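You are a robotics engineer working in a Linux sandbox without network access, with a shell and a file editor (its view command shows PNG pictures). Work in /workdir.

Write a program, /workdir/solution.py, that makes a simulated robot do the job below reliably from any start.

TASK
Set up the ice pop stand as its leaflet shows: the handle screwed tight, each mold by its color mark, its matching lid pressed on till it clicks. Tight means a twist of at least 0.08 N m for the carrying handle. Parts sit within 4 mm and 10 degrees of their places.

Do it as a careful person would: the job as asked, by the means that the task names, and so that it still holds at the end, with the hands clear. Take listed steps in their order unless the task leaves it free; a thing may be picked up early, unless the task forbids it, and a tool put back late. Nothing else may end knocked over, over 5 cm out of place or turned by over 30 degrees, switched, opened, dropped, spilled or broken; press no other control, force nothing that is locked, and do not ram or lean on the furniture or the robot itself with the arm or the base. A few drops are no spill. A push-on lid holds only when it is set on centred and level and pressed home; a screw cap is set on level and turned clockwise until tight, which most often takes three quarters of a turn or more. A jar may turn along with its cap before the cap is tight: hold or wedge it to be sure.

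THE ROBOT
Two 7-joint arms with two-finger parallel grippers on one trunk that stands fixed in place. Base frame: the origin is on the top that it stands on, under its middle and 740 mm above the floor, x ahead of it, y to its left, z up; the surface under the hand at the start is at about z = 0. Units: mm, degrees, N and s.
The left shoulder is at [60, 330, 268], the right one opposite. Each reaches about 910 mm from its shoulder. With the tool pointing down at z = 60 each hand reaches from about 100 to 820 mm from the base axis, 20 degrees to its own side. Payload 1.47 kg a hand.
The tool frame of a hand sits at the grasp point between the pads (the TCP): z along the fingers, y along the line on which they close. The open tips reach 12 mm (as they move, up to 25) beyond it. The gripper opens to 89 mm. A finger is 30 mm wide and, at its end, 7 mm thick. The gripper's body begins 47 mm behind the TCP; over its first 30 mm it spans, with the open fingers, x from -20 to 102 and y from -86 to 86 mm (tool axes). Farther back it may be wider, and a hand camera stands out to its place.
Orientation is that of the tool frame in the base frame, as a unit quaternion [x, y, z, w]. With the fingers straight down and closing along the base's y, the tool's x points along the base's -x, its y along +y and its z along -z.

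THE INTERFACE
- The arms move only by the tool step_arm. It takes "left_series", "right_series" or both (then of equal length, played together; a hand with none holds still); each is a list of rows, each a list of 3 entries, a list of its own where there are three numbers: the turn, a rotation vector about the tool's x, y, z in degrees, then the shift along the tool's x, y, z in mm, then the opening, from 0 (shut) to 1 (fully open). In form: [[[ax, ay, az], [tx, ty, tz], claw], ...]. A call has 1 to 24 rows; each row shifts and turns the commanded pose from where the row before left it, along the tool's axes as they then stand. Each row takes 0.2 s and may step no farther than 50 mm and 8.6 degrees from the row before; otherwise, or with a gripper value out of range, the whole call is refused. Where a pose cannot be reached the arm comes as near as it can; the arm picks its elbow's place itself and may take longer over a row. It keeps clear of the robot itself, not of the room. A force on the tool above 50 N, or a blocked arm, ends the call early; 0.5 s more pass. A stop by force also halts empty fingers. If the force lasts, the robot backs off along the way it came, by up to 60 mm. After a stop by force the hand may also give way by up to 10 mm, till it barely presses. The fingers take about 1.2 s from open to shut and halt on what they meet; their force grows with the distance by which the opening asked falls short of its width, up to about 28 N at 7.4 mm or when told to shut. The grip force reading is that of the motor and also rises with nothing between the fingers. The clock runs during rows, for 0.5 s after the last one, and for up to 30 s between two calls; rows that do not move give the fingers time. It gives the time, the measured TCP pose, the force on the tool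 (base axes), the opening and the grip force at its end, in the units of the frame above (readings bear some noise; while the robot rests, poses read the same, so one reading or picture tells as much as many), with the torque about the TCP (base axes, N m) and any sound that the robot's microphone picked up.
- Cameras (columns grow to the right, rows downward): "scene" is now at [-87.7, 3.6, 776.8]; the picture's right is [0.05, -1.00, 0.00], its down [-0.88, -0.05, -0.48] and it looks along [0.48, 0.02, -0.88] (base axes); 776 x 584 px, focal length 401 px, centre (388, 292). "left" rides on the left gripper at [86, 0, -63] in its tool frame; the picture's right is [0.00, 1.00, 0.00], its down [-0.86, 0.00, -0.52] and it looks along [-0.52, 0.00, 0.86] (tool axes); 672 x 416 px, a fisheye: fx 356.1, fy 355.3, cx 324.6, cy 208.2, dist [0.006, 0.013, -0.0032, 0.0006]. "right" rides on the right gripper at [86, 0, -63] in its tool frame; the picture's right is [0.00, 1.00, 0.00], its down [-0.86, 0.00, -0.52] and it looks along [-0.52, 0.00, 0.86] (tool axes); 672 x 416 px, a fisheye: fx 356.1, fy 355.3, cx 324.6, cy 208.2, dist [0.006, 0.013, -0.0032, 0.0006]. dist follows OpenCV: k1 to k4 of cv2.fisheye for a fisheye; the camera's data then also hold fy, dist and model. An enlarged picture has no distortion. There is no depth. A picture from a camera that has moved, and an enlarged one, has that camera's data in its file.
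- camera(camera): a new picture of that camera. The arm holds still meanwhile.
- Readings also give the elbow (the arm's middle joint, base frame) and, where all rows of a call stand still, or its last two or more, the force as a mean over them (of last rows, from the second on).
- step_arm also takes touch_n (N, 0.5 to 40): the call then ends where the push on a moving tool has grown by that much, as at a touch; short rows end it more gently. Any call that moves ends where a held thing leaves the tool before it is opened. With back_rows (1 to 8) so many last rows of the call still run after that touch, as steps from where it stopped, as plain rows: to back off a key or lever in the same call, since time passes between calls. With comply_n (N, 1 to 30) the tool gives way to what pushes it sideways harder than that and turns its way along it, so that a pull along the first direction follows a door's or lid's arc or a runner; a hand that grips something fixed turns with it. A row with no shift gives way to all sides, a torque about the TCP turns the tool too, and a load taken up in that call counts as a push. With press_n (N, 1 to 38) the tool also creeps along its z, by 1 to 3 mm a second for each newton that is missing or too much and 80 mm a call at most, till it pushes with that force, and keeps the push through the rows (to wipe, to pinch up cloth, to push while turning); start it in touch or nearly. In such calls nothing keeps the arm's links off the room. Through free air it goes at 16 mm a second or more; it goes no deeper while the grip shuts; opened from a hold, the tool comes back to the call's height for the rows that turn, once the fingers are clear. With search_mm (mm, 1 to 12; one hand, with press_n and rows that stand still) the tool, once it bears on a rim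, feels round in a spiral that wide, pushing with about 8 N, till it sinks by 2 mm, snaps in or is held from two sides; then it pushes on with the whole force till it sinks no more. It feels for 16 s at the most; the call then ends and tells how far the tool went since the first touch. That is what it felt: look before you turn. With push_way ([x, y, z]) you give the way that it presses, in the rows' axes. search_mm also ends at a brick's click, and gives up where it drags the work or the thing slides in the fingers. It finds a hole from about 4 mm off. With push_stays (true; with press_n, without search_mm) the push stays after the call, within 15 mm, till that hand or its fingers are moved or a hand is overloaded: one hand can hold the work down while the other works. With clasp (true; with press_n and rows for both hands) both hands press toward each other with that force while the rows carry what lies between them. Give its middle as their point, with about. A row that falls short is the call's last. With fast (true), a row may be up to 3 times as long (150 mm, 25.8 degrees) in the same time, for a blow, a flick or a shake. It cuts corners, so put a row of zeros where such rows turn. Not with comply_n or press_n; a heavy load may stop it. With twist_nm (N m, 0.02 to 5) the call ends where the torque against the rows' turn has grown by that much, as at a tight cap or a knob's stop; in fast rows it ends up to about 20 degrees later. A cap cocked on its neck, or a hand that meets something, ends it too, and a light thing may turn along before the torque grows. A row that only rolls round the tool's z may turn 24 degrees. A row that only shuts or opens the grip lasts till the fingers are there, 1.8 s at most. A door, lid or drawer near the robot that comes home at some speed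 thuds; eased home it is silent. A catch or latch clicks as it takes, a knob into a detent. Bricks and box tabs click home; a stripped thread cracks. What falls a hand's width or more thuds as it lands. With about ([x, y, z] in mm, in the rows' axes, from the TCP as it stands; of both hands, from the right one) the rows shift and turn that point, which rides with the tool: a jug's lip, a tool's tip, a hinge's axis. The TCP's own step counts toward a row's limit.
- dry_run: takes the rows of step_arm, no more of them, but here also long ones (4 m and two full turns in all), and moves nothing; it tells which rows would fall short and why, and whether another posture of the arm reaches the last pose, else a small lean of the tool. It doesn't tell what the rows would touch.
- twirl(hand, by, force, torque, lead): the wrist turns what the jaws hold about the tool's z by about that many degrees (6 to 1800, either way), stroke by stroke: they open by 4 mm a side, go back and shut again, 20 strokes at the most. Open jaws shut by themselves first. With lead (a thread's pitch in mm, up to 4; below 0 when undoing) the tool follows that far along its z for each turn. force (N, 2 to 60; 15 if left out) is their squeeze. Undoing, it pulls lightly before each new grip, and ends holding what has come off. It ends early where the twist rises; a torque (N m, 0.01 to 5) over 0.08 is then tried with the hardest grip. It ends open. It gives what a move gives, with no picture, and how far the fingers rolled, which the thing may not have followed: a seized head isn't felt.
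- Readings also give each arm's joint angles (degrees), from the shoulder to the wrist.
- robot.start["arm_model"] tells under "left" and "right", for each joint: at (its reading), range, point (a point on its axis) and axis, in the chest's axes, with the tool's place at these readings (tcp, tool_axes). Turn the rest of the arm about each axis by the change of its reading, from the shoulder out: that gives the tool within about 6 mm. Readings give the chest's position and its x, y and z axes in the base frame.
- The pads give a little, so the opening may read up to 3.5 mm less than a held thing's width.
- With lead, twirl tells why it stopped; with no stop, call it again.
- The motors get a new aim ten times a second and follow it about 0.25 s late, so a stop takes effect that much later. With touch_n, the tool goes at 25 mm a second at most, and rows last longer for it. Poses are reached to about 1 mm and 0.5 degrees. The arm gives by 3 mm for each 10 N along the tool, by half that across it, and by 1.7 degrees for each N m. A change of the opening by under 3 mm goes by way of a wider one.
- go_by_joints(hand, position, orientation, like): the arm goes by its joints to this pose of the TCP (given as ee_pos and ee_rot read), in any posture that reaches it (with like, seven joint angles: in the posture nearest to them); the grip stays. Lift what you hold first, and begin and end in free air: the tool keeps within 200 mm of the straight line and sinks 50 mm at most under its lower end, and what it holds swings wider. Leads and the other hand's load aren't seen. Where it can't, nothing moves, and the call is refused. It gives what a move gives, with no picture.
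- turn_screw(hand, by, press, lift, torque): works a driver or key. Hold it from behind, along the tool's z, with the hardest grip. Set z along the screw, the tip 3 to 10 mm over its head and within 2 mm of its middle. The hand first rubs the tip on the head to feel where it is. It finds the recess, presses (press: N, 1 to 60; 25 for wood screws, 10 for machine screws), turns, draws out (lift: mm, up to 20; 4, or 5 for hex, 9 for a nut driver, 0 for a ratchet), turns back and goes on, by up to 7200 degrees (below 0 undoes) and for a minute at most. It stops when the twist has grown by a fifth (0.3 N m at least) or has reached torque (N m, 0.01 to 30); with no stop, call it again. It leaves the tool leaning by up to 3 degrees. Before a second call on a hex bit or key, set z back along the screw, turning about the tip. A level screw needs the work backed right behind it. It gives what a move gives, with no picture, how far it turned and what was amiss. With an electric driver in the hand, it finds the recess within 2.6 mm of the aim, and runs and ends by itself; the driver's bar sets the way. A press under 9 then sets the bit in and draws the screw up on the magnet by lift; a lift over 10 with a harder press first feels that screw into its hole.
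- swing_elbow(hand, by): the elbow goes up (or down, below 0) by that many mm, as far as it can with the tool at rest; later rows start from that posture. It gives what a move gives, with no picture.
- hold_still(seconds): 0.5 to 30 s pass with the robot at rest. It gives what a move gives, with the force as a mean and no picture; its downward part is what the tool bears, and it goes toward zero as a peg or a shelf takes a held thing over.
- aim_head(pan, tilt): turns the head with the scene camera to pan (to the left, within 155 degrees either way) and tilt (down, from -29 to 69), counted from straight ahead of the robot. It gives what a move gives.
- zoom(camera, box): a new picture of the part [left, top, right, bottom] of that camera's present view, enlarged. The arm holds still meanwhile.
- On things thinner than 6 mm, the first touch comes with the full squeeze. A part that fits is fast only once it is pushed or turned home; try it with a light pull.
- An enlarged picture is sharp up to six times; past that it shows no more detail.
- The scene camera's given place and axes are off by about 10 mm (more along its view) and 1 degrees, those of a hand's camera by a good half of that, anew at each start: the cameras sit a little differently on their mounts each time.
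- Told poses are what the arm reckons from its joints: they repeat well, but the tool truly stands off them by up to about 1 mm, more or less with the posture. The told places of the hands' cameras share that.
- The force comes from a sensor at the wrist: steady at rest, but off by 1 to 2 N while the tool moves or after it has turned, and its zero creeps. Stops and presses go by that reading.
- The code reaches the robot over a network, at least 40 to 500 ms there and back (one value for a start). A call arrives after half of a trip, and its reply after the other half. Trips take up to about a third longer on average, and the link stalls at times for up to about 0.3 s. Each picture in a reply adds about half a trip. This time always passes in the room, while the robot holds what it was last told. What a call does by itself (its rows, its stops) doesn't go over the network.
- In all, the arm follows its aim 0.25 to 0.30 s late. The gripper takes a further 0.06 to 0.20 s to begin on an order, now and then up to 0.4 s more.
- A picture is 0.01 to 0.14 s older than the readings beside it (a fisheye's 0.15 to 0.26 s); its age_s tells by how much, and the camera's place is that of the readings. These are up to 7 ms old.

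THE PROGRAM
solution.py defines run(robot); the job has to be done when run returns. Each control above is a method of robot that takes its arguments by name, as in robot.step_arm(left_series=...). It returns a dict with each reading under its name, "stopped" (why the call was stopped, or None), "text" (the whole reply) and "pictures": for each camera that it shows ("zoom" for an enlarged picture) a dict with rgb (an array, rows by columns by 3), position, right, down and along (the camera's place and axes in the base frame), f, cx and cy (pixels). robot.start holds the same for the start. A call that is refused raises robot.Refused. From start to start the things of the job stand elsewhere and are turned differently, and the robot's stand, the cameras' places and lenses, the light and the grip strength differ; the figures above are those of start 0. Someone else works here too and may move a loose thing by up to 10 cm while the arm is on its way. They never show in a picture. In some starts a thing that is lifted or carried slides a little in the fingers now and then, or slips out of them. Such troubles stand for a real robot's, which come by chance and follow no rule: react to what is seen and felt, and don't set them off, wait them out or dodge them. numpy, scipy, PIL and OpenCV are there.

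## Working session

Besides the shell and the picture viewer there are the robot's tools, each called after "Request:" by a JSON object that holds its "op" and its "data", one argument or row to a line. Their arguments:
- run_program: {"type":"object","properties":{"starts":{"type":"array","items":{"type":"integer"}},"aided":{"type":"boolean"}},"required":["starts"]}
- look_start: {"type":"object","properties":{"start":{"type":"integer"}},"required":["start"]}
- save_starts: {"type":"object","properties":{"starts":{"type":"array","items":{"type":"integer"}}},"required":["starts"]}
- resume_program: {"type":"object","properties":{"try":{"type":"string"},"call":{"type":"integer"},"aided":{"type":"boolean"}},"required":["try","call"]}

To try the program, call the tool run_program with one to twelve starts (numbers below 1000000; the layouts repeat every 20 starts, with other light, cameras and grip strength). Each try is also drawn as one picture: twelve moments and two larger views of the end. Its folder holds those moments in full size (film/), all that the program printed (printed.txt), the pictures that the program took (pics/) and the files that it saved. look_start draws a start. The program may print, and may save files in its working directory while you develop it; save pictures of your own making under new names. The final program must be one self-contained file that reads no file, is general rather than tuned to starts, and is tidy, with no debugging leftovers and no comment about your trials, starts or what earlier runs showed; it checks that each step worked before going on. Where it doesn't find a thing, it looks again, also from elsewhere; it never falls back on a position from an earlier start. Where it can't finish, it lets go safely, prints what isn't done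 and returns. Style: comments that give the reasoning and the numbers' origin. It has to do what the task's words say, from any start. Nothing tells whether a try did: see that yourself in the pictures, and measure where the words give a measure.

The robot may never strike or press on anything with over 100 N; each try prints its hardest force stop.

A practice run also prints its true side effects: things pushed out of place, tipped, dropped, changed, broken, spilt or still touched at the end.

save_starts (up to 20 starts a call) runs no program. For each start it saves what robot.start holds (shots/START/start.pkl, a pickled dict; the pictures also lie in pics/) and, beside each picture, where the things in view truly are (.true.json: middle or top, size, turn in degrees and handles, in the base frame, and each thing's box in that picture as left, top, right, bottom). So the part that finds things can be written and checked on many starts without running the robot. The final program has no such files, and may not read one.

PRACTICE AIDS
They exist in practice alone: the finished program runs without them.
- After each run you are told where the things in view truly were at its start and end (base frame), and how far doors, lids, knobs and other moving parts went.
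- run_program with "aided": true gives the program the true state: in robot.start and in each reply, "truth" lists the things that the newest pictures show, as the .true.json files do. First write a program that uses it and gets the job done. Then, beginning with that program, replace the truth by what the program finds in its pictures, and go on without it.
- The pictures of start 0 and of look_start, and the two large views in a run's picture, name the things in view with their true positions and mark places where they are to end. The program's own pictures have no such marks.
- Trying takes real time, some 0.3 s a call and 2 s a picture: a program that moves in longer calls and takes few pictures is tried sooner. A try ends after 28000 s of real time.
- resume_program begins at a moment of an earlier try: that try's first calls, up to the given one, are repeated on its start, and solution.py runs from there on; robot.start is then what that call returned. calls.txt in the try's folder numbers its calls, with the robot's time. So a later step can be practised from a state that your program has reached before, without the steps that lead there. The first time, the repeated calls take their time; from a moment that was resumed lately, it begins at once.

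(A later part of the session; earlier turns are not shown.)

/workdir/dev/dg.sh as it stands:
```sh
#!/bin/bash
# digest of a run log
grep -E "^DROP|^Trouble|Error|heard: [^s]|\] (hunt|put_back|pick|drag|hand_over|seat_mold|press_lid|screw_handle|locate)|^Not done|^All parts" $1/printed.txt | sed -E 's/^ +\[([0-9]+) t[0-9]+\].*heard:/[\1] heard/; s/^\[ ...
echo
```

```bash
cd /workdir; cat src/60_survey.py
```

```text
# ---------------------------------------------------------------------------
# Finding things
# ---------------------------------------------------------------------------

WORK_AREA = (90.0, 600.0), (-440.0, 440.0)
WIDE_AREA = (-60.0, 720.0), (-620.0, 620.0)     # as far as a hand can pick something up
CERTAIN = 0.8   # support that ends a search
SURE = 0.6      # support of a fit that is believed: wrong ones mostly get under 0.4
FAIR = 0.52     # just over what a mold gets that has slid along its own length
LIKELY = 0.4    # enough where there is other evidence, or where a closer look will follow
FLAT = (3, 3, 0.3, 0.1, 0.1, 3)     # spread of a thing that can only slide on what it stands on
ANYHOW = (5, 5, 5, 8, 8, 8)
# How parts come to rest, as turns about their z and then their y; the usual way first.
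RESTING = {"mold": ((0, -88.6), (90, -87.3), (0, 0), (0, 180)),
           "lid": ((0, 77), (0, 103), (90, 70), (90, 109)),
           "handle": ((0, 0), (0, 86))}


def resting(part, spot, way, yaw):
    """A part that rests in one of its ways with its middle over a spot of the ground."""
    pose = turn(z=yaw) @ turn(y=way[1]) @ turn(z=way[0]) @ shift(z=-MIDDLES[part.kind])
    return shift(*spot) @ shift(z=-carry(pose, np.concatenate(part.shape))[:, 2].min()) @ pose


def turned(part, pose, *change):
    """A part's pose turned about its middle by a rotation vector in the base's axes."""
    return nudge(pose, np.array([0, 0, 0, *change]), part.middle(pose))


def corners_of(part, margin, pose=None):
    """Points round a part, to enlarge a picture to."""
    cube = grid(1, 1, 1, 1)
    points = np.concatenate([carry(solid, cube) for solid in (part.pose if pose is None else pose) @ part.solid])
    return (points[:, None] + margin * cube).reshape(-1, 3)


class Survey(Rig):
    """Knows where the parts are."""

    def __init__(self, robot):
        super().__init__(robot)
        self.stand, self.handle = Part("stand", "any"), Part("handle", None)
        self.molds = {colour: Part("mold", colour) for colour in LEAFLET_ORDER}
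        self.lids = {colour: Part("lid", colour) for colour in LEAFLET_ORDER}
        self.parts = [self.stand, self.handle, *self.molds.values(), *self.lids.values()]
        self.seats = {}     # each colour's row and column in the stand
        self.rack = None
        self.first_looks = {}   # each area as the head saw it before anything was touched

    def base_of(self, part):
        """What a part is fitted to."""
        return self.molds[part.colour] if part.kind == "lid" else self.stand

    def seat(self, part):
        """The part's pose when it is fitted, but for half turns."""
        if part.kind == "mold":
            row, column = self.seats[part.colour]
            return self.stand.pose @ shift(row * SLOT_ROW, column * SEAT_PITCH, MOLD_LENGTH - SLOT_DEPTH)
        return self.base_of(part).pose

    def finder(self, part, views, least_seen=0.0):
        return Finder(views, part.shape, part.colour, self.things([part]), least_seen)

    def overview(self, area=WORK_AREA):
        """An area as the head sees it, with the arms out of the way."""
        for arm in sorted(self.arms, key=lambda arm: -arm.sign * arm.pose[1, 3]):
            self.retire(arm)
        return self.look(None, np.array(list(itertools.product(*area, (0, 100)))))

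    def close_views(self, points, count, part):
        """Views of some points round a part from the empty hands: from directions that are at
        least 35 degrees apart and in which little is in the way."""
        middle, options, views = (points.min(0) + points.max(0)) / 2, [], []
        probes, things = middle + grid(15, 30, 30) + (0, 0, 12), self.things([part]) + self.backdrop + TRUNK
        for arm, slant, yaw in itertools.product(self.arms, (30, 10, 45), (0, 45, 90, 135, 180, 240, 300)):
            goal = viewpoint(middle, yaw * arm.sign, slant, 290)
            hidden = blocked(carry(goal, CAMERA_IN_TOOL), probes, things).mean()
            options.append((hidden + 0.15 * (arm.sign * middle[1] < 0) + abs(slant - 30) / 400, arm, goal))
        for _, arm, goal in sorted(options, key=lambda option: option[0]):
            sight = carry(goal, CAMERA_IN_TOOL) - middle
            if (len(views) < count and not arm.load
                    and all(angle_between(sight, view.origin - middle) > 35 for view in views)
                    and self.hand_room([goal], FULLY_OPEN) > 25 and self.reach(arm, [goal])):
                self.retire(self.other(arm))
                with contextlib.suppress(Trouble):
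                    self.travel(arm, goal)
                    if arm.opening < FULLY_OPEN:    # shut fingers are in the middle of the picture
                        self.grip(arm, FULLY_OPEN)
                    views.append(self.look(arm, points))
        return views

    def side_view(self, helper, part):
        """A held part as the other hand sees it from its end of the stand: one view, or none."""
        for swing, slant in itertools.product((0, 20, -20, 40, -40, 55, -55), (60, 45)):
            goal = viewpoint(part.middle(), heading(self.stand.pose) - 90 * helper.sign + swing, slant, 340)
            track = self.hand_room([goal], helper.width) > 25 and self.reach(helper, [goal])
            if track and self.arm_room(helper, [goal], track) > 20:
                with contextlib.suppress(Trouble):
                    self.travel(helper, goal)
                    view = self.look(helper, corners_of(part, 35))
                    self.retire(helper)
                    return [view]
        return []

    # -- The first look

    def survey(self):
        for part in self.parts:
            part.pose = None
        for arm in self.arms:
            self.grip(arm, FULLY_OPEN)
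        scene = self.overview()
        self.stand.pose = self.find_stand(scene)
        self.find_rack([scene])
        views = [view for arm in self.arms for view in self.calibrate_hand(arm)]
        scene = self.overview()
        self.calibrate_head(scene)
        self.first_looks = {area: self.overview(area) for area in (WORK_AREA, WIDE_AREA)}
        self.read_marks(views)
        self.find_rack(views + [scene])
        for mold in self.molds.values():
            self.find_mold(mold, views + [scene])
        self.find_handle(views + [scene])

    def find_stand(self, view):
        marks = Finder([view], SHAPES["stand"], "any")
        seeds = [shift(*spot) @ turn(z=yaw) for spot in grid(60, 120, 180) + (270, 0, STAND_TOP)
                 for yaw in range(-90, 90, 9)]
        found = marks.search(seeds, grid(6, 30, 30), 6)[:4]
        seeds = [pose @ turn(z=yaw) for _, pose in found for yaw in (-6, -3, 0, 3, 6)]
        support, pose = marks.best(seeds, grid(2, 6, 6), 2, (5, 5, 20, 0.1, 0.1, 3))
        if support < SURE:
            raise Trouble("the stand was not found")
        # The scale tells the head's error, not the stand's height: back along the line of sight.
        sight = pose[:3, 3] - view.origin
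        return shift(*(view.origin + sight * (STAND_TOP - view.origin[2]) / sight[2])) @ turn(z=heading(pose))

    def sighting(self, view):
        """The stand as one view shows it whose camera may be off: (support, pose)."""
        seeds = [self.stand.pose @ shift(z=up) @ turn(z=yaw) for yaw in (-2, 0, 2) for up in range(-24, 25, 8)]
        return self.finder(self.stand, [view]).best(seeds, grid(3, 42, 42), 3, (10, 10, 15, 1.5, 1.5, 2), tries=3)

    def calibrate_hand(self, arm):
        """Look at the marks from near and far and from three sides to learn the mount's error.

        The handle isn't found yet, so only over the stand does the hand go below its height.
        """
        views, sightings = [], []
        for yaw, slant, away in ((180, 30, 290), (90, 35, 260), (0, 31, 165), (0, 5, 270)):
            goal = viewpoint(self.stand.pose[:3, 3], yaw * arm.sign, slant, away)
            if self.hand_room([goal], arm.width) > 20 and self.reach(arm, [goal]):
                self.travel(arm, goal)
                view = self.look(arm)
                support, pose = self.sighting(view)
                if support > 0.7:
                    views.append(view)
                    sightings.append(pose)
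        self.retire(arm)
        if len(views) < 3:
            raise Trouble(f"the {arm.side} camera did not find the stand")
        # The second hand is tied to the first one's result, so that the two agree.
        spread = (30, 30, 0.3, 3) if arm is self.arms[0] else (0.7, 0.7, 0.3, 0.3)
        error, pose, slack = calibrate(views, sightings, self.stand.pose, spread)
        if slack > 1.2:
            raise Trouble("the stand moved while it was looked at")
        self.cameras[arm.side].error, self.stand.pose = error, pose
        return views

    def calibrate_head(self, view):
        support, pose = self.sighting(view)
        if support < SURE:
            raise Trouble("the head did not find the stand")
        self.cameras["scene"].error = calibrate([view], [pose], self.stand.pose, (0.3, 0.3, 0.3, 0.2))[0]

    def read_marks(self, views):
        """Give each colour the seat whose mark shows it best."""
        score = np.zeros((6, 6))
        for view in views:
            shares = view.shares()
            for seat, (row, column) in enumerate(SEATS):
                points = carry(self.stand.pose, grid(2, 2, 12) + (row * MARK_ROW, column * SEAT_PITCH, 0))
                uv = view.project(points)[None]
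                seen = view.shows(uv) & ~blocked(view.origin, points, self.things([self.stand]) + view.hands)
                score[:, seat] += [np.mean(sample(shares[colour], uv) * seen) for colour in LEAFLET_ORDER]
        seats = linear_sum_assignment(-score)[1]
        if score[range(6), seats].min() < 1.0:
            raise Trouble("the stand's marks could not be read")
        self.seats = {colour: SEATS[seat] for colour, seat in zip(LEAFLET_ORDER, seats)}

    def place_rack(self, pose):
        self.rack, self.fixtures = pose, [pose @ plate for plate in RACK_PLATES]

    def find_rack(self, views):
        """Find the rack by the six lids' plates, and then each lid in it."""
        plates = Finder(views[-1:], [SHAPES["lid"][0] + (x, y, 0) for x, y in RACK_PLACES], "any")
        seeds = [shift(*spot) @ turn(z=yaw) for spot in grid(60, 120, 120) + (400, 0, RACK_TOP) for yaw in (-8, 0, 8)]
        support, pose = plates.best(seeds, grid(4, 32, 32), 4, (5, 5, 0.1, 0.1, 0.1, 4))
        if support < LIKELY:
            raise Trouble("the rack was not found")
        self.place_rack(pose)
        self.backdrop = [pose @ LEAFLET, pose @ WALL]
        places = [self.rack @ shift(x, y) for x, y in RACK_PLACES]
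        for lid in self.lids.values():
            lid.pose = None
        for lid in self.lids.values():
            support, pose = self.finder(lid, views).best(places, grid(2, 6, 6), 2, (4, 4, 0.5, 0.5, 0.5, 4), tries=1)
            lid.pose = pose if support > LIKELY else None

    def ground(self, area, step):
        """A map of points on what a part could lie on: the stand, the rack, or else a board."""
        x, y = np.meshgrid(np.arange(*area[0], step), np.arange(*area[1], step), indexing="ij")
        points = np.stack([x, y, np.full_like(x, BOARD_TOP)], -1)
        for solid, top in ((self.stand.pose @ self.stand.solid[0], STAND_TOP), (self.rack @ RACK, RACK_TOP)):
            points[(np.abs(carry(inverse(solid), points)[..., :2]) < 1).all(-1), 2] = top
        return points

    def spots(self, part, view, area):
        """Places on the ground where a view shows a part's colour, or has changed.

        The handle has no colour: with no view from before it may be anywhere.
        """
        if not part.colour and view.fresh is None:
            return self.ground(area, 56.0).reshape(-1, 3)
        points = self.ground(area, 4.0) + (0, 0, 15)
        uv = view.project(points)
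        amount = view.shows(uv)
        if part.colour:     # all but the colour of its twin, which is known
            for solid in self.things([part, self.stand])[len(self.fixtures):] + view.hands:
                amount &= ~blocked(view.origin, points.reshape(-1, 3), [grown(solid, 4)]).reshape(amount.shape)
            amount = amount * sample(view.likeness(part.colour, 1.0), uv)
        if view.fresh is not None:
            amount = amount * np.maximum(sample(view.fresh, uv), 0.35 if part.colour else 0)
        return patches(amount, points, 6 if part.colour else 12) - (0, 0, 15)

    def candidates(self, part, views, spots, ways, within=28):
        """Poses at which views may show a part at rest near some spots: the best at each place,
        the best first."""
        step, twist = (4.0, 12) if part.colour else (3.0, 8)
        # Upright, the handle looks the same from all sides and the others after a half turn.
        upright_yaws = range(0, 180, twist) if part.colour else (0,)
        shapes = [resting(part, (0, 0, 0), way, yaw) for way in ways
                  for yaw in (range(0, 360, twist) if way[1] % 180 else upright_yaws)]
        spots = spots[views[-1].shows(views[-1].project(spots))]
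        seeds, found = [shift(*spot) @ shape for spot in spots for shape in shapes], []
        for _, pose in self.finder(part, views).search(seeds, grid(step, within, within), step):
            if len(found) < 6 and all(np.linalg.norm(part.middle(pose) - part.middle(known)) > 25 for known in found):
                found.append(pose)
        return found

    def find_at_rest(self, part, views, seeds):
        part.pose = None
        if seeds:
            support, pose = self.finder(part, views).best(seeds, grid(2, 8, 8), 2, (5, 5, 1, 0.1, 0.1, 6), tries=4)
            part.pose = pose if support > LIKELY else None

    def find_mold(self, mold, views):
        """Look for a mold on its flat side; the last view is the head's. From afar its taper
        hardly shows, so it is tried both ways round."""
        found = self.candidates(mold, views[-1:], self.spots(mold, views[-1], WORK_AREA), RESTING["mold"][:1])
        self.find_at_rest(mold, views, [turned(mold, pose, 0, 0, yaw) for pose in found[:2] for yaw in (0, 180)])

    def find_handle(self, views):
        """Look for the upright handle everywhere. It takes all views to tell it from stray edges."""
        spots = self.ground(WORK_AREA, 28.0).reshape(-1, 3)
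        self.find_at_rest(self.handle, views, self.candidates(self.handle, views, spots, RESTING["handle"][:1], 14))

    # -- Looking again

    def sight(self, part, views, spread, needed=SURE):
        """Bring a part's pose up to date; tells whether it is still about where it was."""
        frame, finder = shift(*part.middle()), self.finder(part, views)
        support, pose = finder.fit(part.pose, spread, frame)
        if support < 0.75:
            seeds = [turned(part, part.pose, 0, 0, yaw) for yaw in (-8, -4, 0, 4, 8)]
            other_support, other = finder.best(seeds, grid(2, 12, 12), 2, spread, frame)
            if other_support > support + 0.05:
                support, pose = other_support, other
        if support < needed:
            return False
        if part is self.stand:
            for other in self.parts:
                if other.fitted:
                    other.pose = pose @ inverse(part.pose) @ other.pose
        part.pose = pose
        return True

    def in_place(self, part, views):
        """Whether views, or else closer ones from elsewhere, show a part within 4 mm and 6 degrees
        of its seat. If not, its pose is what they do show."""
        seat = self.seat(part)
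        for again in (False, True):
            part.pose = seat
            if again:
                views = self.close_views(corners_of(part, 30), 2, part)
            if not self.sight(part, views, (1.5, 1.5, 1.5, 2, 2, 2), LIKELY):
                part.pose = None
            elif distance(part.pose, seat) < 4 and angle_between(part.pose[:3, 2], seat[:3, 2]) < 6:
                part.pose = seat
                return True
        return False

    def pin_to_stand(self, view):
        """Shift a view's camera so that it shows the slots where the stand is held to be. What it
        then measures near the stand is free of the errors of arm and mount."""
        support, pose = Finder([view], SLOTS, None, self.things([self.stand])).fit(
            self.stand.pose, (2, 2, 0.1, 0.1, 0.1, 0.5), reach=2.5)
        if support < SURE:
            raise Trouble("the stand is not where it was")
        view.origin = view.origin - (pose - self.stand.pose)[:3, 3]

    def sight_load(self, arm, views):
        """Measure how a held part sits: between the pads it slides and swivels, but stays centred."""
        part, pads = arm.load, arm.pose @ shift(z=PAD_MIDDLE)
        finder, spread = self.finder(part, views), (2, 0.7, 2, 3, 4, 3)
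        support, pose = finder.fit(part.pose, spread, pads)
        if support < 0.75:
            seeds = [pads @ turn(y=swivel) @ inverse(pads) @ part.pose for swivel in range(-45, 46, 5)]
            other_support, other = finder.best(seeds, grid(2, x=20, z=24) @ pads[:3, :3].T, 2, spread, pads, tries=3)
            if other_support > support + 0.05:
                support, pose = other_support, other
        if support < LIKELY:
            raise Trouble(f"the {part.name} is not seen in the {arm.side} hand")
        part.pose, arm.hold = pose, inverse(arm.pose) @ pose

    def follow(self, group, frame, view):
        """How a group of parts that stand on one thing has slid, as a motion; None if it is not seen."""
        shape = [carry(inverse(frame) @ part.pose, points) for part in group if part.colour for points in part.shape]
        colours = {part.colour for part in group if part.colour}
        finder = Finder([view], shape, colours.pop() if len(colours) == 1 else "any")
        support, pose = finder.fit(frame, FLAT)
        if support < SURE:
            seeds = [shift(*spot) @ frame @ turn(z=yaw) for spot in grid(52, 104, 104) for yaw in range(-48, 49, 6)]
            found = finder.search(seeds, grid(4, 28, 28), 4)[:4]
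            seeds = [pose @ turn(z=yaw) for _, pose in found for yaw in (-3, 0, 3)]
            support, pose = finder.best(seeds, grid(2, 4, 4), 2, FLAT, tries=4)
        return pose @ inverse(frame) if support > FAIR else None

    def look_round(self):
        """See anew where everything is. A loose part that is not where it was counts as lost."""
        scene = self.overview()
        group = [self.stand] + [part for part in self.parts if part.fitted]
        motion = self.follow(group, self.stand.pose, scene)
        if motion is None:
            raise Trouble("the stand was not found")
        for part in group:
            part.pose = motion @ part.pose
        loose = [part for part in self.parts if part not in group + [arm.load for arm in self.arms]
                 and part.pose is not None]
        racked = [part for part in loose if part.kind == "lid" and gap(part.pose @ part.solid, self.rack @ RACK) < -20]
        motion = self.follow(racked, self.rack, scene) if racked else None
        if motion is not None:
            self.place_rack(motion @ self.rack)
            for lid in racked:
                lid.pose = motion @ lid.pose
        for part in loose:
            known = part.pose
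            if not self.sight(part, [scene], FLAT, FAIR):
                part.pose = None
                if part.kind == "mold":
                    self.find_mold(part, [scene])
            elif distance(part.pose, known) < 6:    # the head is no surer than that
                part.pose = known

    def could_be(self, part, pose):
        """Whether a pose is above the table and leaves room for the other parts: a mold can pass for
        its lid, and the other way round. A lid's plug and stick don't count, as they go into a mold."""
        others = [solid for other in self.parts[1:] if other is not part and other.pose is not None
                  for solid in other.pose @ other.solid[:2]]
        return lowest(pose @ part.solid) > -8 and gap(pose @ part.solid[:2], others + self.backdrop[1:]) > -8

    def locate(self, part, guess, eye):
        """Go and look at a part that may have been seen from an eye: (support, pose)."""
        middle, half = part.middle(guess), shift(z=MIDDLES[part.kind])
        views = self.close_views(middle + grid(85, 85, 85, 85), 3, part)
        if len(views) < 2:
            return 0.0, guess
        finder = self.finder(part, views, least_seen=0.5)

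        def refined(seeds, within):
            """The best fit near some seeds, and the same end for end, which has much the same outline."""
            fit = finder.best(seeds, grid(3, within, within, within), 3, ANYHOW, tries=5)
            flipped = [fit[1] @ half @ turn(y=180) @ shift(z=along) @ inverse(half) for along in range(-30, 31, 15)]
            return [fit, finder.best(flipped, grid(3, 9, 9, 9), 3, ANYHOW)]

        def best_of(fits):
            return max([(0.0, guess)] + [fit for fit in fits if self.could_be(part, fit[1])], key=lambda fit: fit[0])

        # If it lies on something, it is nearer to the eye than was thought, or one end of it is.
        sight = (eye - middle) / np.linalg.norm(eye - middle)
        seeds = [shift(*(nearer * sight)) @ turned(part, guess, *(tilt * np.cross(guess[:3, 2], sight)))
                 for nearer in range(-18, 64, 9) for tilt in range(-32, 33, 8)]
        best = best_of([finder.fit(guess, ANYHOW)] + refined(seeds, 9))
        if best[0] > CERTAIN:
            return best
        attitudes = [shift(*middle) @ turn(z=yaw) @ turn(y=tilt) @ turn(z=roll) @ inverse(half)
                     for tilt in range(0, 181, 18) for yaw in np.arange(0, 360, 18 / max(np.sin(np.radians(tilt)), 0.05))
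                     for roll in range(0, 180 if part.colour else 1, 45)]
        found = (pose for _, pose in finder.search(attitudes, grid(7, 35, 35, 35), 7) if self.could_be(part, pose))
        seeds = [turned(part, pose, *change) for pose in itertools.islice(found, 6) for change in grid(9, 9, 9, 9)]
        return best_of([best] + refined(seeds + [guess], 6))

    def lookouts(self, part):
        """Views to seek a lost part in, each with its area: from the head, which knows what has
        changed, then from the hands, which see what it can't."""
        for area in (WORK_AREA, WIDE_AREA):
            yield self.overview(area).compare(self.first_looks[area]), area
        for y in (0, 260, -260):
            for view in self.close_views(grid(170, 170, 170) + (330, y, 0), 2, part):
                yield view, WIDE_AREA

    def guesses(self, part, view, area):
        """Poses of a lost part that are worth a closer look, the likeliest first."""
        def fitting(poses, needed):
            fits = [self.finder(part, [view], least_seen=0.5).fit(pose, ANYHOW) for pose in poses if pose is not None]
            return [pose for support, pose in sorted(fits, key=lambda fit: -fit[0])
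                    if support > needed and self.could_be(part, pose)]

        # It may have dropped into its seat, or back to where it came from.
        yield from fitting([self.seat(part), part.home], SURE)
        spots = self.spots(part, view, area)
        found = fitting(self.candidates(part, [view], spots, RESTING[part.kind]), 0.25)
        yield from found[:1]
        # Wedged or half hidden, it fits no way of resting, but it still shows as a patch.
        if part.colour or view.fresh is not None:
            yield from (resting(part, spot, RESTING[part.kind][0], 0) for spot in spots[:1 if part.colour else 3])
        yield from found[1:2]

    def leads(self, part):
        """All guesses at a lost part, each with the eye that it was seen from."""
        if part.hint is not None:
            yield part.hint, part.middle(part.hint) + (0, 0, 500)
        for view, area in self.lookouts(part):
            yield from ((guess, view.origin) for guess in self.guesses(part, view, area))

    def hunt(self, part):
        """Find a lost part, however it lies. The edges of a board can give the handle a support of 0.6."""
        tried, best = [], (0.0, None)
        enough, needed = (SURE, FAIR) if part.colour else (0.7, 0.7)
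        for guess, eye in self.leads(part):
            if all(np.linalg.norm(part.middle(guess) - spot) > 25 for spot in tried):
                tried.append(part.middle(guess))
                best = max(best, self.locate(part, guess, eye), key=lambda fit: fit[0])
                if best[0] > enough:
                    break
        if best[0] <= needed:
            part.searches += 1
            raise Trouble(f"the {part.name} was not found")
        part.pose, part.hint = best[1], None
```

```bash
cd /workdir; cat src/40_arm.py src/50_rig.py
```

```text
# ---------------------------------------------------------------------------
# The robot: its arms' joints and bodies, its moves and its cameras
# ---------------------------------------------------------------------------

FULLY_OPEN = 88.7
PAD_MIDDLE = 8.0        # along the tool's z
CAMERA_IN_TOOL = np.array([86.0, 0.0, -63.0])
CAMERA_PITCH = 31.2     # between the tool's z and the camera's view


class Trouble(Exception):
    """A step did not work out."""


def fingertip(opening):
    """How far the tips reach beyond the TCP: 26 mm at most, as the fingers swing on 55 mm links."""
    return 26 - 55 + np.sqrt(55 ** 2 - (opening / 2 - 9.5) ** 2)


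def hand_boxes(opening):
    """The hand in the tool's frame, as measured in pictures from the other hand; pads first."""
    half, tip = opening / 2, fingertip(opening)
    finger = [box((-16, 16), (half, half + 7), (tip - 40, tip)),
              box((-8, 8), (half, half + 13), (tip - 50, tip - 9)),
              shift(0, half + 15, tip - 43) @ turn(x=-40) @ box((-7, 7), (0, 44), (-20, 0)),
              box((-7, 7), (0, min(half + 50, 86)), (-85, -47))]
    body = [box((-20, 28), (-51, 51), (-80, -47)), box((-28, 32), (-51, 51), (-112, -80)),
            box((-37, 37), (-51, 51), (-150, -112)),
            box((-56, -34), (-17, 17), (-118, -81)),    # plug housing
            box((70, 108), (-16, 16), (-99, -60)),      # camera
            box((30, 95), (-16, 16), (-127, -92)),      # its bracket
            box((-42, 42), (-42, 42), (-290, -150))]    # last link of the arm
    return np.array([turn(z=side) @ part for part in finger for side in (0, 180)] + body)


def viewpoint(point, yaw, slant, away):
    """The tool pose whose camera looks at a point from so far away, slanting from the vertical."""
    pose = pointing_down(yaw, slant - CAMERA_PITCH)
    sight = turn(y=-CAMERA_PITCH)[:3, 2]
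    return shift(*point) @ pose @ shift(*-(CAMERA_IN_TOOL + away * sight))


class Camera:
    """A camera with what has been learned of it: its white and its mount's error."""

    def __init__(self, robot, name, picture, mount):
        self.robot, self.name = robot, name
        self.white, self.error = white_of(picture["rgb"]), np.zeros(6)
        self.first, self.first_mount = View(picture, mount[:3, :3], self.white, self.error), mount

    def take(self, mount, hands, points=None):
        """A view; given points, it is enlarged to the part of the picture that holds them."""
        if points is None:
            picture = self.robot.camera(camera=self.name)["pictures"][self.name]
        else:
            self.first.correct(self.error)
            uv = self.first.project(carry(self.first_mount @ inverse(mount), points))
            size = np.array(self.first.image.shape[1::-1])
            low = np.clip(uv.min(0) - 8, 0, size - 80)
            high = np.clip(uv.max(0) + 8, low + 70, size - 1)
            reply = self.robot.zoom(camera=self.name, box=[int(v) for v in (*low, *high)])
            picture = reply["pictures"]["zoom"]
        return View(picture, mount[:3, :3], self.white, self.error, hands)


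class Arm:
    """One arm: its readings, what it holds, and a model of its joints."""

    def __init__(self, start, side):
        self.side, self.sign = side, 1 if side == "left" else -1
        self.load = None            # the part that it holds,
        self.hold = None            # that part's pose in the tool's frame,
        self.held_width = None      # and the opening that it is held with
        self.read(start)
        self.opening = self.width   # as last asked for
        model = start["arm_model"][side]
        chest = shift(*start["chest position"])
        chest[:3, :3] = np.transpose(start["chest axes"])
        self.zero, self.range = np.array(model["at"]), np.array(model["range"])
        self.range[3, 1] -= 3       # before the elbow's own stop, the forearm meets the upper arm
        self.points = carry(chest, model["point"])
        self.axes = model["axis"] @ chest[:3, :3].T
        self.axes /= np.linalg.norm(self.axes, axis=1)[:, None]
        self.tool = chest @ shift(*model["tcp"]) @ turn(*rotation_vector(np.transpose(model["tool_axes"])))
        self.twists = np.zeros((7, 4, 4))
        self.twists[:, :3, :3] = np.cross(np.eye(3), self.axes[:, None])
        self.twists[:, :3, 3] = np.cross(self.points, self.axes)
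        # At rest the hand is out at its side, clear of the other arm and of the head's view.
        self.rest = shift(400, 420 * self.sign, 320) @ pointing_down(135 * self.sign)
        self.rest_joints = self.solve(self.rest, np.array([-15.0, -25, 0, 125, 0, 80, -60]))

    def read(self, reply):
        self.pose = shift(*reply[f"{self.side}_ee_pos"])
        self.pose[:3, :3] = Rotation.from_quat(reply[f"{self.side}_ee_rot"]).as_matrix()
        self.joints = np.array(reply[f"{self.side}_joint angles"])
        self.width = reply[f"{self.side}_grip_width"]
        self.force = np.array(reply[f"{self.side}_wrist_force"])
        if self.load:
            self.load.pose = self.pose @ self.hold

    def forward(self, joints):
        """The tool's pose, and a point on each joint's axis and that axis."""
        angles = np.radians(joints - self.zero)[:, None, None]
        turns = np.eye(4) + np.sin(angles) * self.twists + (1 - np.cos(angles)) * self.twists @ self.twists
        chain = np.array(list(itertools.accumulate(turns, np.matmul)))
        points = np.einsum("jik,jk->ji", chain[:, :3, :3], self.points) + chain[:, :3, 3]
        return chain[-1] @ self.tool, points, np.einsum("jik,jk->ji", chain[:, :3, :3], self.axes)

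    def solve(self, goal, joints):
        """Joint angles for a pose by least steps from the given ones, as the robot takes them."""
        for _ in range(40):
            tool, points, axes = self.forward(joints)
            turning = cv2.Rodrigues(goal[:3, :3] @ tool[:3, :3].T)[0].ravel()
            miss = np.append((goal[:3, 3] - tool[:3, 3]) / 300, turning)    # 300 mm weigh as a radian
            if np.abs(miss).max() < 2e-3:
                return joints
            slopes = np.vstack([np.cross(axes, tool[:3, 3] - points).T / 300, axes.T])
            step = slopes.T @ np.linalg.solve(slopes @ slopes.T + 1e-3 * np.eye(6), miss)
            joints = joints + np.degrees(step) * min(1, 0.3 / np.abs(step).max())
        return None

    def follow(self, poses, joints, spare):
        """The joint angles along a path; None if one jumps or runs to within spare of its limit."""
        track = []
        for pose in poses:
            after = self.solve(pose, joints)
            if after is None or np.abs(after - joints).max() > 25:
                return None
            room = [np.minimum(q - self.range[:, 0], self.range[:, 1] - q) for q in (joints, after)]
            if ((room[1] < spare) & (room[1] < room[0] - 0.3)).any():
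                return None
            track.append(after)
            joints = after
        return track

    def can_go(self, corners):
        """Whether the arm, as it stands, can go on from corner to corner."""
        return bool(self.follow(stepped(self.pose, corners, 8), self.joints, spare=2.0))

    def at_ease(self, joints):
        """Whether a posture leaves good ways on: the wrist bent its usual way, since it can flip over
        where it is straight, and the elbow not swung in toward the head's pole."""
        return joints[5] > 18 and self.sign * self.forward(joints)[1][3, 1] > 210

    def links(self, joints):
        """Boxes round the upper arm, the forearm and the wrist."""
        tool, points, _ = self.forward(joints)
        shoulder, elbow, wrist = points[[1, 3, 5]]
        return [beam(shoulder, elbow, 65), beam(elbow, wrist, 60), beam(wrist, carry(tool, (0, 0, -247)), 50)]

    def bones(self, joints):
        """Points along the arm's middle line, link by link from its column to the back of its hand."""
        tool, points, _ = self.forward(joints)
        knots = np.array([points[1] * (1, 1, 0), *points[[1, 3, 5]], *carry(tool, ((0, 0, -247), (0, 0, -180)))])
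        return np.linspace(knots[:-1], knots[1:], 8, axis=1)

    def hand(self):
        """Boxes round the hand as it stands."""
        return list(self.pose @ hand_boxes(self.width))


SPARE_JOINTS = np.array([12, 12, 12, 8, 12, 12, 16])    # degrees that plans leave for corrections
ARMS_APART = 178.0      # the robot holds an arm back at 155 to 190 mm from the other's middle line,
COLUMN_APART = 150.0    # and its wrist at about this far from its own column's


class Rig:
    """Both arms and the three cameras, with moves that keep clear of all that is known."""

    def __init__(self, robot):
        self.robot = robot
        self.arms = [Arm(robot.start, side) for side in ("left", "right")]
        self.cameras = {arm.side: Camera(robot, arm.side, robot.start["pictures"][arm.side], arm.pose)
                        for arm in self.arms}
        self.parts = []
        self.fixtures = []  # boxes round the rack
        self.backdrop = []  # and round the leaflet and the wall; these are wide of the mark, so they hide nothing
        self.clicks = 0     # how many the microphone has picked up
        self.call("aim_head", pan=0.0, tilt=62.0)   # the middle of the work is then mid-picture
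        self.cameras["scene"] = Camera(robot, "scene", robot.camera(camera="scene")["pictures"]["scene"], np.eye(4))

    def other(self, arm):
        return self.arms[arm is self.arms[0]]

    def call(self, control, **arguments):
        try:
            reply = getattr(self.robot, control)(**arguments)
        except self.robot.Refused as refusal:
            raise Trouble(f"{control} was refused: {refusal}") from None
        for arm in self.arms:
            arm.read(reply)
        self.clicks += bool(re.search("heard:.*(snap|click)", reply["text"]))
        return reply

    def look(self, arm=None, points=None):
        """A view from a hand's camera or, without an arm, from the head."""
        hands = [part for each in self.arms for part in each.hand()]
        if arm is None:
            links = [part for each in self.arms for part in each.links(each.joints)]
            return self.cameras["scene"].take(np.eye(4), hands + links, points)
        return self.cameras[arm.side].take(arm.pose, arm.hand()[:6] + self.other(arm).hand(), points)

    # -- Keeping clear

    def things(self, but=()):
        """Boxes round the known things."""
        return self.fixtures + [solid for part in self.parts if part.pose is not None and part not in but
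                                for solid in part.pose @ part.solid]

    def hand_room(self, poses, opening, but=(), load=None, floor=None):
        """The least gap between a hand at these poses, with its load's boxes, and the things.

        Given a floor, the fingers may reach down to it; else they too stay above the clutter.
        """
        hand = np.array(poses)[:, None] @ hand_boxes(opening)
        things = self.things(but) + self.backdrop + TRUNK
        room = min(gap(hand, things), gap(hand if floor is None else hand[:, 4:], CLUTTER))
        if floor is not None and lowest(hand) < floor:
            return -1.0
        if load is not None:
            room = min(room, gap(np.array(poses)[:, None] @ load, things))
        return room

    def arm_room(self, arm, poses, track, other_pose=None, other_joints=None):
        """The least gap between an arm along a path and the other arm, or its links and the things."""
        other = self.other(arm)
        if other_pose is None:
            other_pose, other_joints = other.pose, other.joints
        links = np.array([arm.links(joints) for joints in track])
        hand = np.array(poses)[:, None] @ hand_boxes(arm.width)
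        other_hand = list(other_pose @ hand_boxes(other.width))
        # The joint model is good to 6 mm, and the robot's elbow strays some more from its guess.
        return min(gap(links, other_hand + self.things([arm.load]) + self.backdrop) - 15,
                   gap(hand, other.links(other_joints)) - 15, gap(hand, other_hand),
                   self.elbow_room(arm, track, other_joints))

    def elbow_room(self, arm, track, other_joints):
        """How far an arm stays from where the robot would hold it back, from itself or the other one."""
        bones, others = np.array([arm.bones(joints) for joints in track]), self.other(arm).bones(other_joints)
        return min(cdist(bones.reshape(-1, 3), others.reshape(-1, 3)).min() - ARMS_APART,
                   cdist(bones[:, 3:].reshape(-1, 3), bones[0, 0]).min() - COLUMN_APART)

    def reach(self, arm, poses):
        """The joint angles along these poses when the arm comes to them from its rest, with the
        other one at its own; or None."""
        for extra_roll in (0, 360, -360):
            track = arm.follow(self.leg(arm.rest, poses[0], extra_roll), arm.rest_joints, spare=SPARE_JOINTS)
            track = track and arm.follow(poses, track[-1], spare=SPARE_JOINTS)
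            if track and self.elbow_room(arm, track, self.other(arm).rest_joints) > 3:
                return track
        return None

    @staticmethod
    def leg(start, goal, extra_roll):
        """A straight way in rows of at most 40 mm and 8 degrees."""
        fine = glide(start, goal, (0.05,), extra_roll)[0]
        count = max(1, int(np.ceil(20 * max(distance(start, fine) / 40, misturn(start, fine) / 8))))
        return list(glide(start, goal, np.arange(1, count + 1) / count, extra_roll))

    def route(self, arm, goal, onward=()):
        """Poses that take a hand to a goal in free air: straight, or else up, across and down.
        The arm arrives in a posture from which it can go onward."""
        load = arm.hold @ arm.load.solid if arm.load else None

        def room(poses):
            return self.hand_room(poses, max(arm.width, arm.opening), [arm.load], load)

        # No more room is asked for on the way than there is at its ends.
        wanted = min(18.0, room([arm.pose]) - 1, room([goal]) - 1)
        apart = min(3.0, self.arm_room(arm, [arm.pose], [arm.joints]) - 2)
        aside = np.array([340.0, 240 * arm.sign, 340])
        best = -np.inf, None
        for height, turn_aside in ((0, None), (220, None), (280, None), (350, None), (300, 0), (300, 1)):
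            first, last = raised(arm.pose, height), raised(goal, height)
            for extra_roll in (0, 360, -360):
                if turn_aside is None:
                    across = self.leg(first, last, extra_roll)
                else:   # All turning is done before or after a stop out at the arm's own side.
                    via = (first, last)[turn_aside].copy()
                    via[:3, 3] = aside
                    across = (self.leg(first, via, extra_roll * turn_aside)
                              + self.leg(via, last, extra_roll * (1 - turn_aside)))
                poses = (stepped(arm.pose, [first], 30) if distance(arm.pose, first) else []) + across
                poses += stepped(last, [goal], 30) if distance(last, goal) else []
                track = arm.follow(poses, arm.joints, spare=5.0)
                if track and arm.follow([goal, *stepped(goal, onward, 20)], track[-1], spare=5.0):
                    spare = min(room(stepped(arm.pose, poses, 15, 5)) - wanted,
                                self.arm_room(arm, poses, track) - apart)
                    if spare >= 0:
                        return poses
                    best = max(best, (spare, poses), key=lambda item: item[0])
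                    break
        if best[0] < min(0.0, 5 - wanted):
            raise Trouble(f"the {arm.side} arm has no clear way")
        return best[1]

    # -- Moving

    def play(self, arm, poses, **options):
        """Play poses as rows, and a still one so that a picture finds the arm at rest.

        Gives the last reply; only a touch that was asked for may end the rows early.
        """
        poses = list(poses) + ([] if options else [poses[-1]])
        for begin in range(0, len(poses), 24):
            rows, before = [], arm.pose
            for pose in poses[begin:begin + 24]:
                step = inverse(before) @ pose
                turning = rotation_vector(step)
                turning *= min(1.0, 8.55 / (np.linalg.norm(turning) + 1e-9))
                rows.append([turning.tolist(), step[:3, 3].tolist(), min(1.0, arm.opening / FULLY_OPEN)])
                before = before @ shift(*step[:3, 3]) @ turn(*turning)
            reply = self.call("step_arm", **{f"{arm.side}_series": rows}, **options)
            self.check_load(arm)
            if options and reply["stopped"]:
                break
            if not options and (distance(arm.pose, before) > 6 or misturn(arm.pose, before) > 4):
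                raise Trouble(f"the {arm.side} arm fell short: {reply['stopped']}")
        return reply

    def check_load(self, arm):
        """Fingers that have shut further get time to shut fully, which shows that they are empty."""
        if arm.load and arm.width < max(1.5, arm.held_width - 2):
            self.call("hold_still", seconds=1.0)
            arm.held_width = arm.width
            if arm.width < 1.5:
                part, arm.load = arm.load, None
                part.pose = None
                self.grip(arm, 12.0)    # till it opens, the robot goes on reporting the loss
                raise Trouble(f"the {part.name} slipped out of the {arm.side} hand")

    def move(self, arm, *corners):
        """Straight from corner to corner."""
        self.play(arm, stepped(arm.pose, corners, 20))

    def feel(self, arm, *corners, force=6.0, stride=5.0):
        """The same, slowly, till a touch; gives how far from the last corner that ended."""
        self.play(arm, stepped(arm.pose, corners, stride), touch_n=force)
        return distance(arm.pose, corners[-1])

    def ease(self, arm, *corners):
        """Slowly through a tight place where nothing should touch."""
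        if self.feel(arm, *corners) > 4:
            raise Trouble(f"something is in the way of the {arm.side} hand")

    def free_way(self, arm, goal, onward):
        """A route; if the joints have wandered too far for one, the arm first goes to its rest."""
        try:
            return self.route(arm, goal, onward)
        except Trouble:
            self.retire(arm, always=True)
            return self.route(arm, goal, onward)

    def travel(self, arm, goal, *onward):
        self.play(arm, self.free_way(arm, goal, onward))

    def rehearse(self, arm, way):
        """Whether the robot, which keeps wide of its own body, would let an arm go to a way and along it."""
        self.retire(self.other(arm))
        try:
            poses = self.free_way(arm, way[0], way[1:]) + way[1:]
            poses = poses[::-1][::1 + len(poses) // 24][::-1]
            steps = [inverse(before) @ after for before, after in zip([arm.pose] + poses, poses)]
            rows = [[rotation_vector(step).tolist(), step[:3, 3].tolist(), 0.6] for step in steps]
            return f"{arm.side} hand would fall short" not in self.robot.dry_run(**{f"{arm.side}_series": rows})
        except (Trouble, self.robot.Refused):
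            return False

    def grip(self, arm, opening):
        arm.opening = opening
        self.call("step_arm", **{f"{arm.side}_series": [[[0, 0, 0], [0, 0, 0], min(1.0, opening / FULLY_OPEN)]]})

    def retire(self, arm, always=False):
        """Take an arm to its rest, and its elbow back up if it has wandered."""
        if distance(arm.pose, arm.rest) > 10:
            try:
                poses = self.route(arm, arm.rest)
            except Trouble:     # too wound up for a straight way: up over everything, then by the joints
                clear = [shift(0, side * arm.sign) @ raised(arm.pose, z) for z in (330, 270) for side in (0, 100)]
                clear = [pose for pose in clear if arm.can_go([pose])]
                if not clear:
                    raise
                poses = stepped(arm.pose, clear[:1], 20)
            self.play(arm, poses)
        if np.abs(arm.joints - arm.rest_joints).max() > (3 if always else 12):
            self.call("go_by_joints", hand=arm.side, position=arm.rest[:3, 3].tolist(), like=arm.rest_joints.tolist(),
                      orientation=Rotation.from_matrix(arm.rest[:3, :3]).as_quat().tolist())
```

```bash
cd /workdir; bash dev/dg.sh runs/022_start134 | head -40 | cut -c1-400
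```

```text
!! the stand moved while it was looked at.
   44:hunt handle; 51:locate handle; 58:locate handle; 65:locate handle; 73:locate handle; 86:locate handle; 93:locate handle; 95:locate handle; 101:locate handle; 115:locate handle; 124:locate handle; 132:locate handle; 132:locate handle; 
!! the handle was not found.
   140:pick yellow mold left side; 148:hand_over left; 160:seat_mold right; 173:pick blue mold left side; 181:hand_over left; 192:seat_mold right; 203:pick pink mold right side; 211:hand_over right; 223:seat_mold left; 
!! there is no room to fit the purple mold.
!! there is no room to fit the purple mold.
!! there is no room to fit the purple mold.
!! there is no room to fit the purple mold.
!! there is no room to fit the purple mold.
!! there is no room to fit the purple mold.
!! there is no room to fit the purple mold.
!! there is no room to fit the purple mold.
   244:pick black mold right side; 252:hand_over right; 263:seat_mold left; 274:pick green mold left side; 283:hand_over left; 296:seat_mold right; 308:pick yellow lid left end; 319:press_lid left; 327:pick blue lid right end; 
DROP blue lid from [ 343.8 -191.7  182.7]
   [337] heard thud; 
!! the blue lid slipped out of the right hand.
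   343:hunt blue lid; 344:locate blue lid; 354:pick blue lid right side; 363:hand_over right; 376:press_lid left; 383:pick pink lid left end; 
DROP pink lid from [364.1 139.3 247.1]
   [393] heard thud; 
!! the pink lid slipped out of the left hand.
   398:hunt pink lid; 399:locate pink lid; 407:pick pink lid left side; 415:hand_over left; 427:press_lid right; 434:pick black lid right end; 
DROP black lid from [ 343.  -193.5  184.2]
!! the black lid slipped out of the right hand.
   451:hunt black lid; 452:locate black lid; 461:pick black lid left side; 470:hand_over left; 482:press_lid right; 490:pick green lid left end; 
DROP green lid from [358.1 174.6 181. ]
   [499] heard thud; 
!! the green lid slipped out of the left hand.
   506:hunt green lid; 507:locate green lid; 515:pick green lid left side; 523:hand_over left; 538:press_lid right; Not done: handle, purple mold, purple lid; 
```

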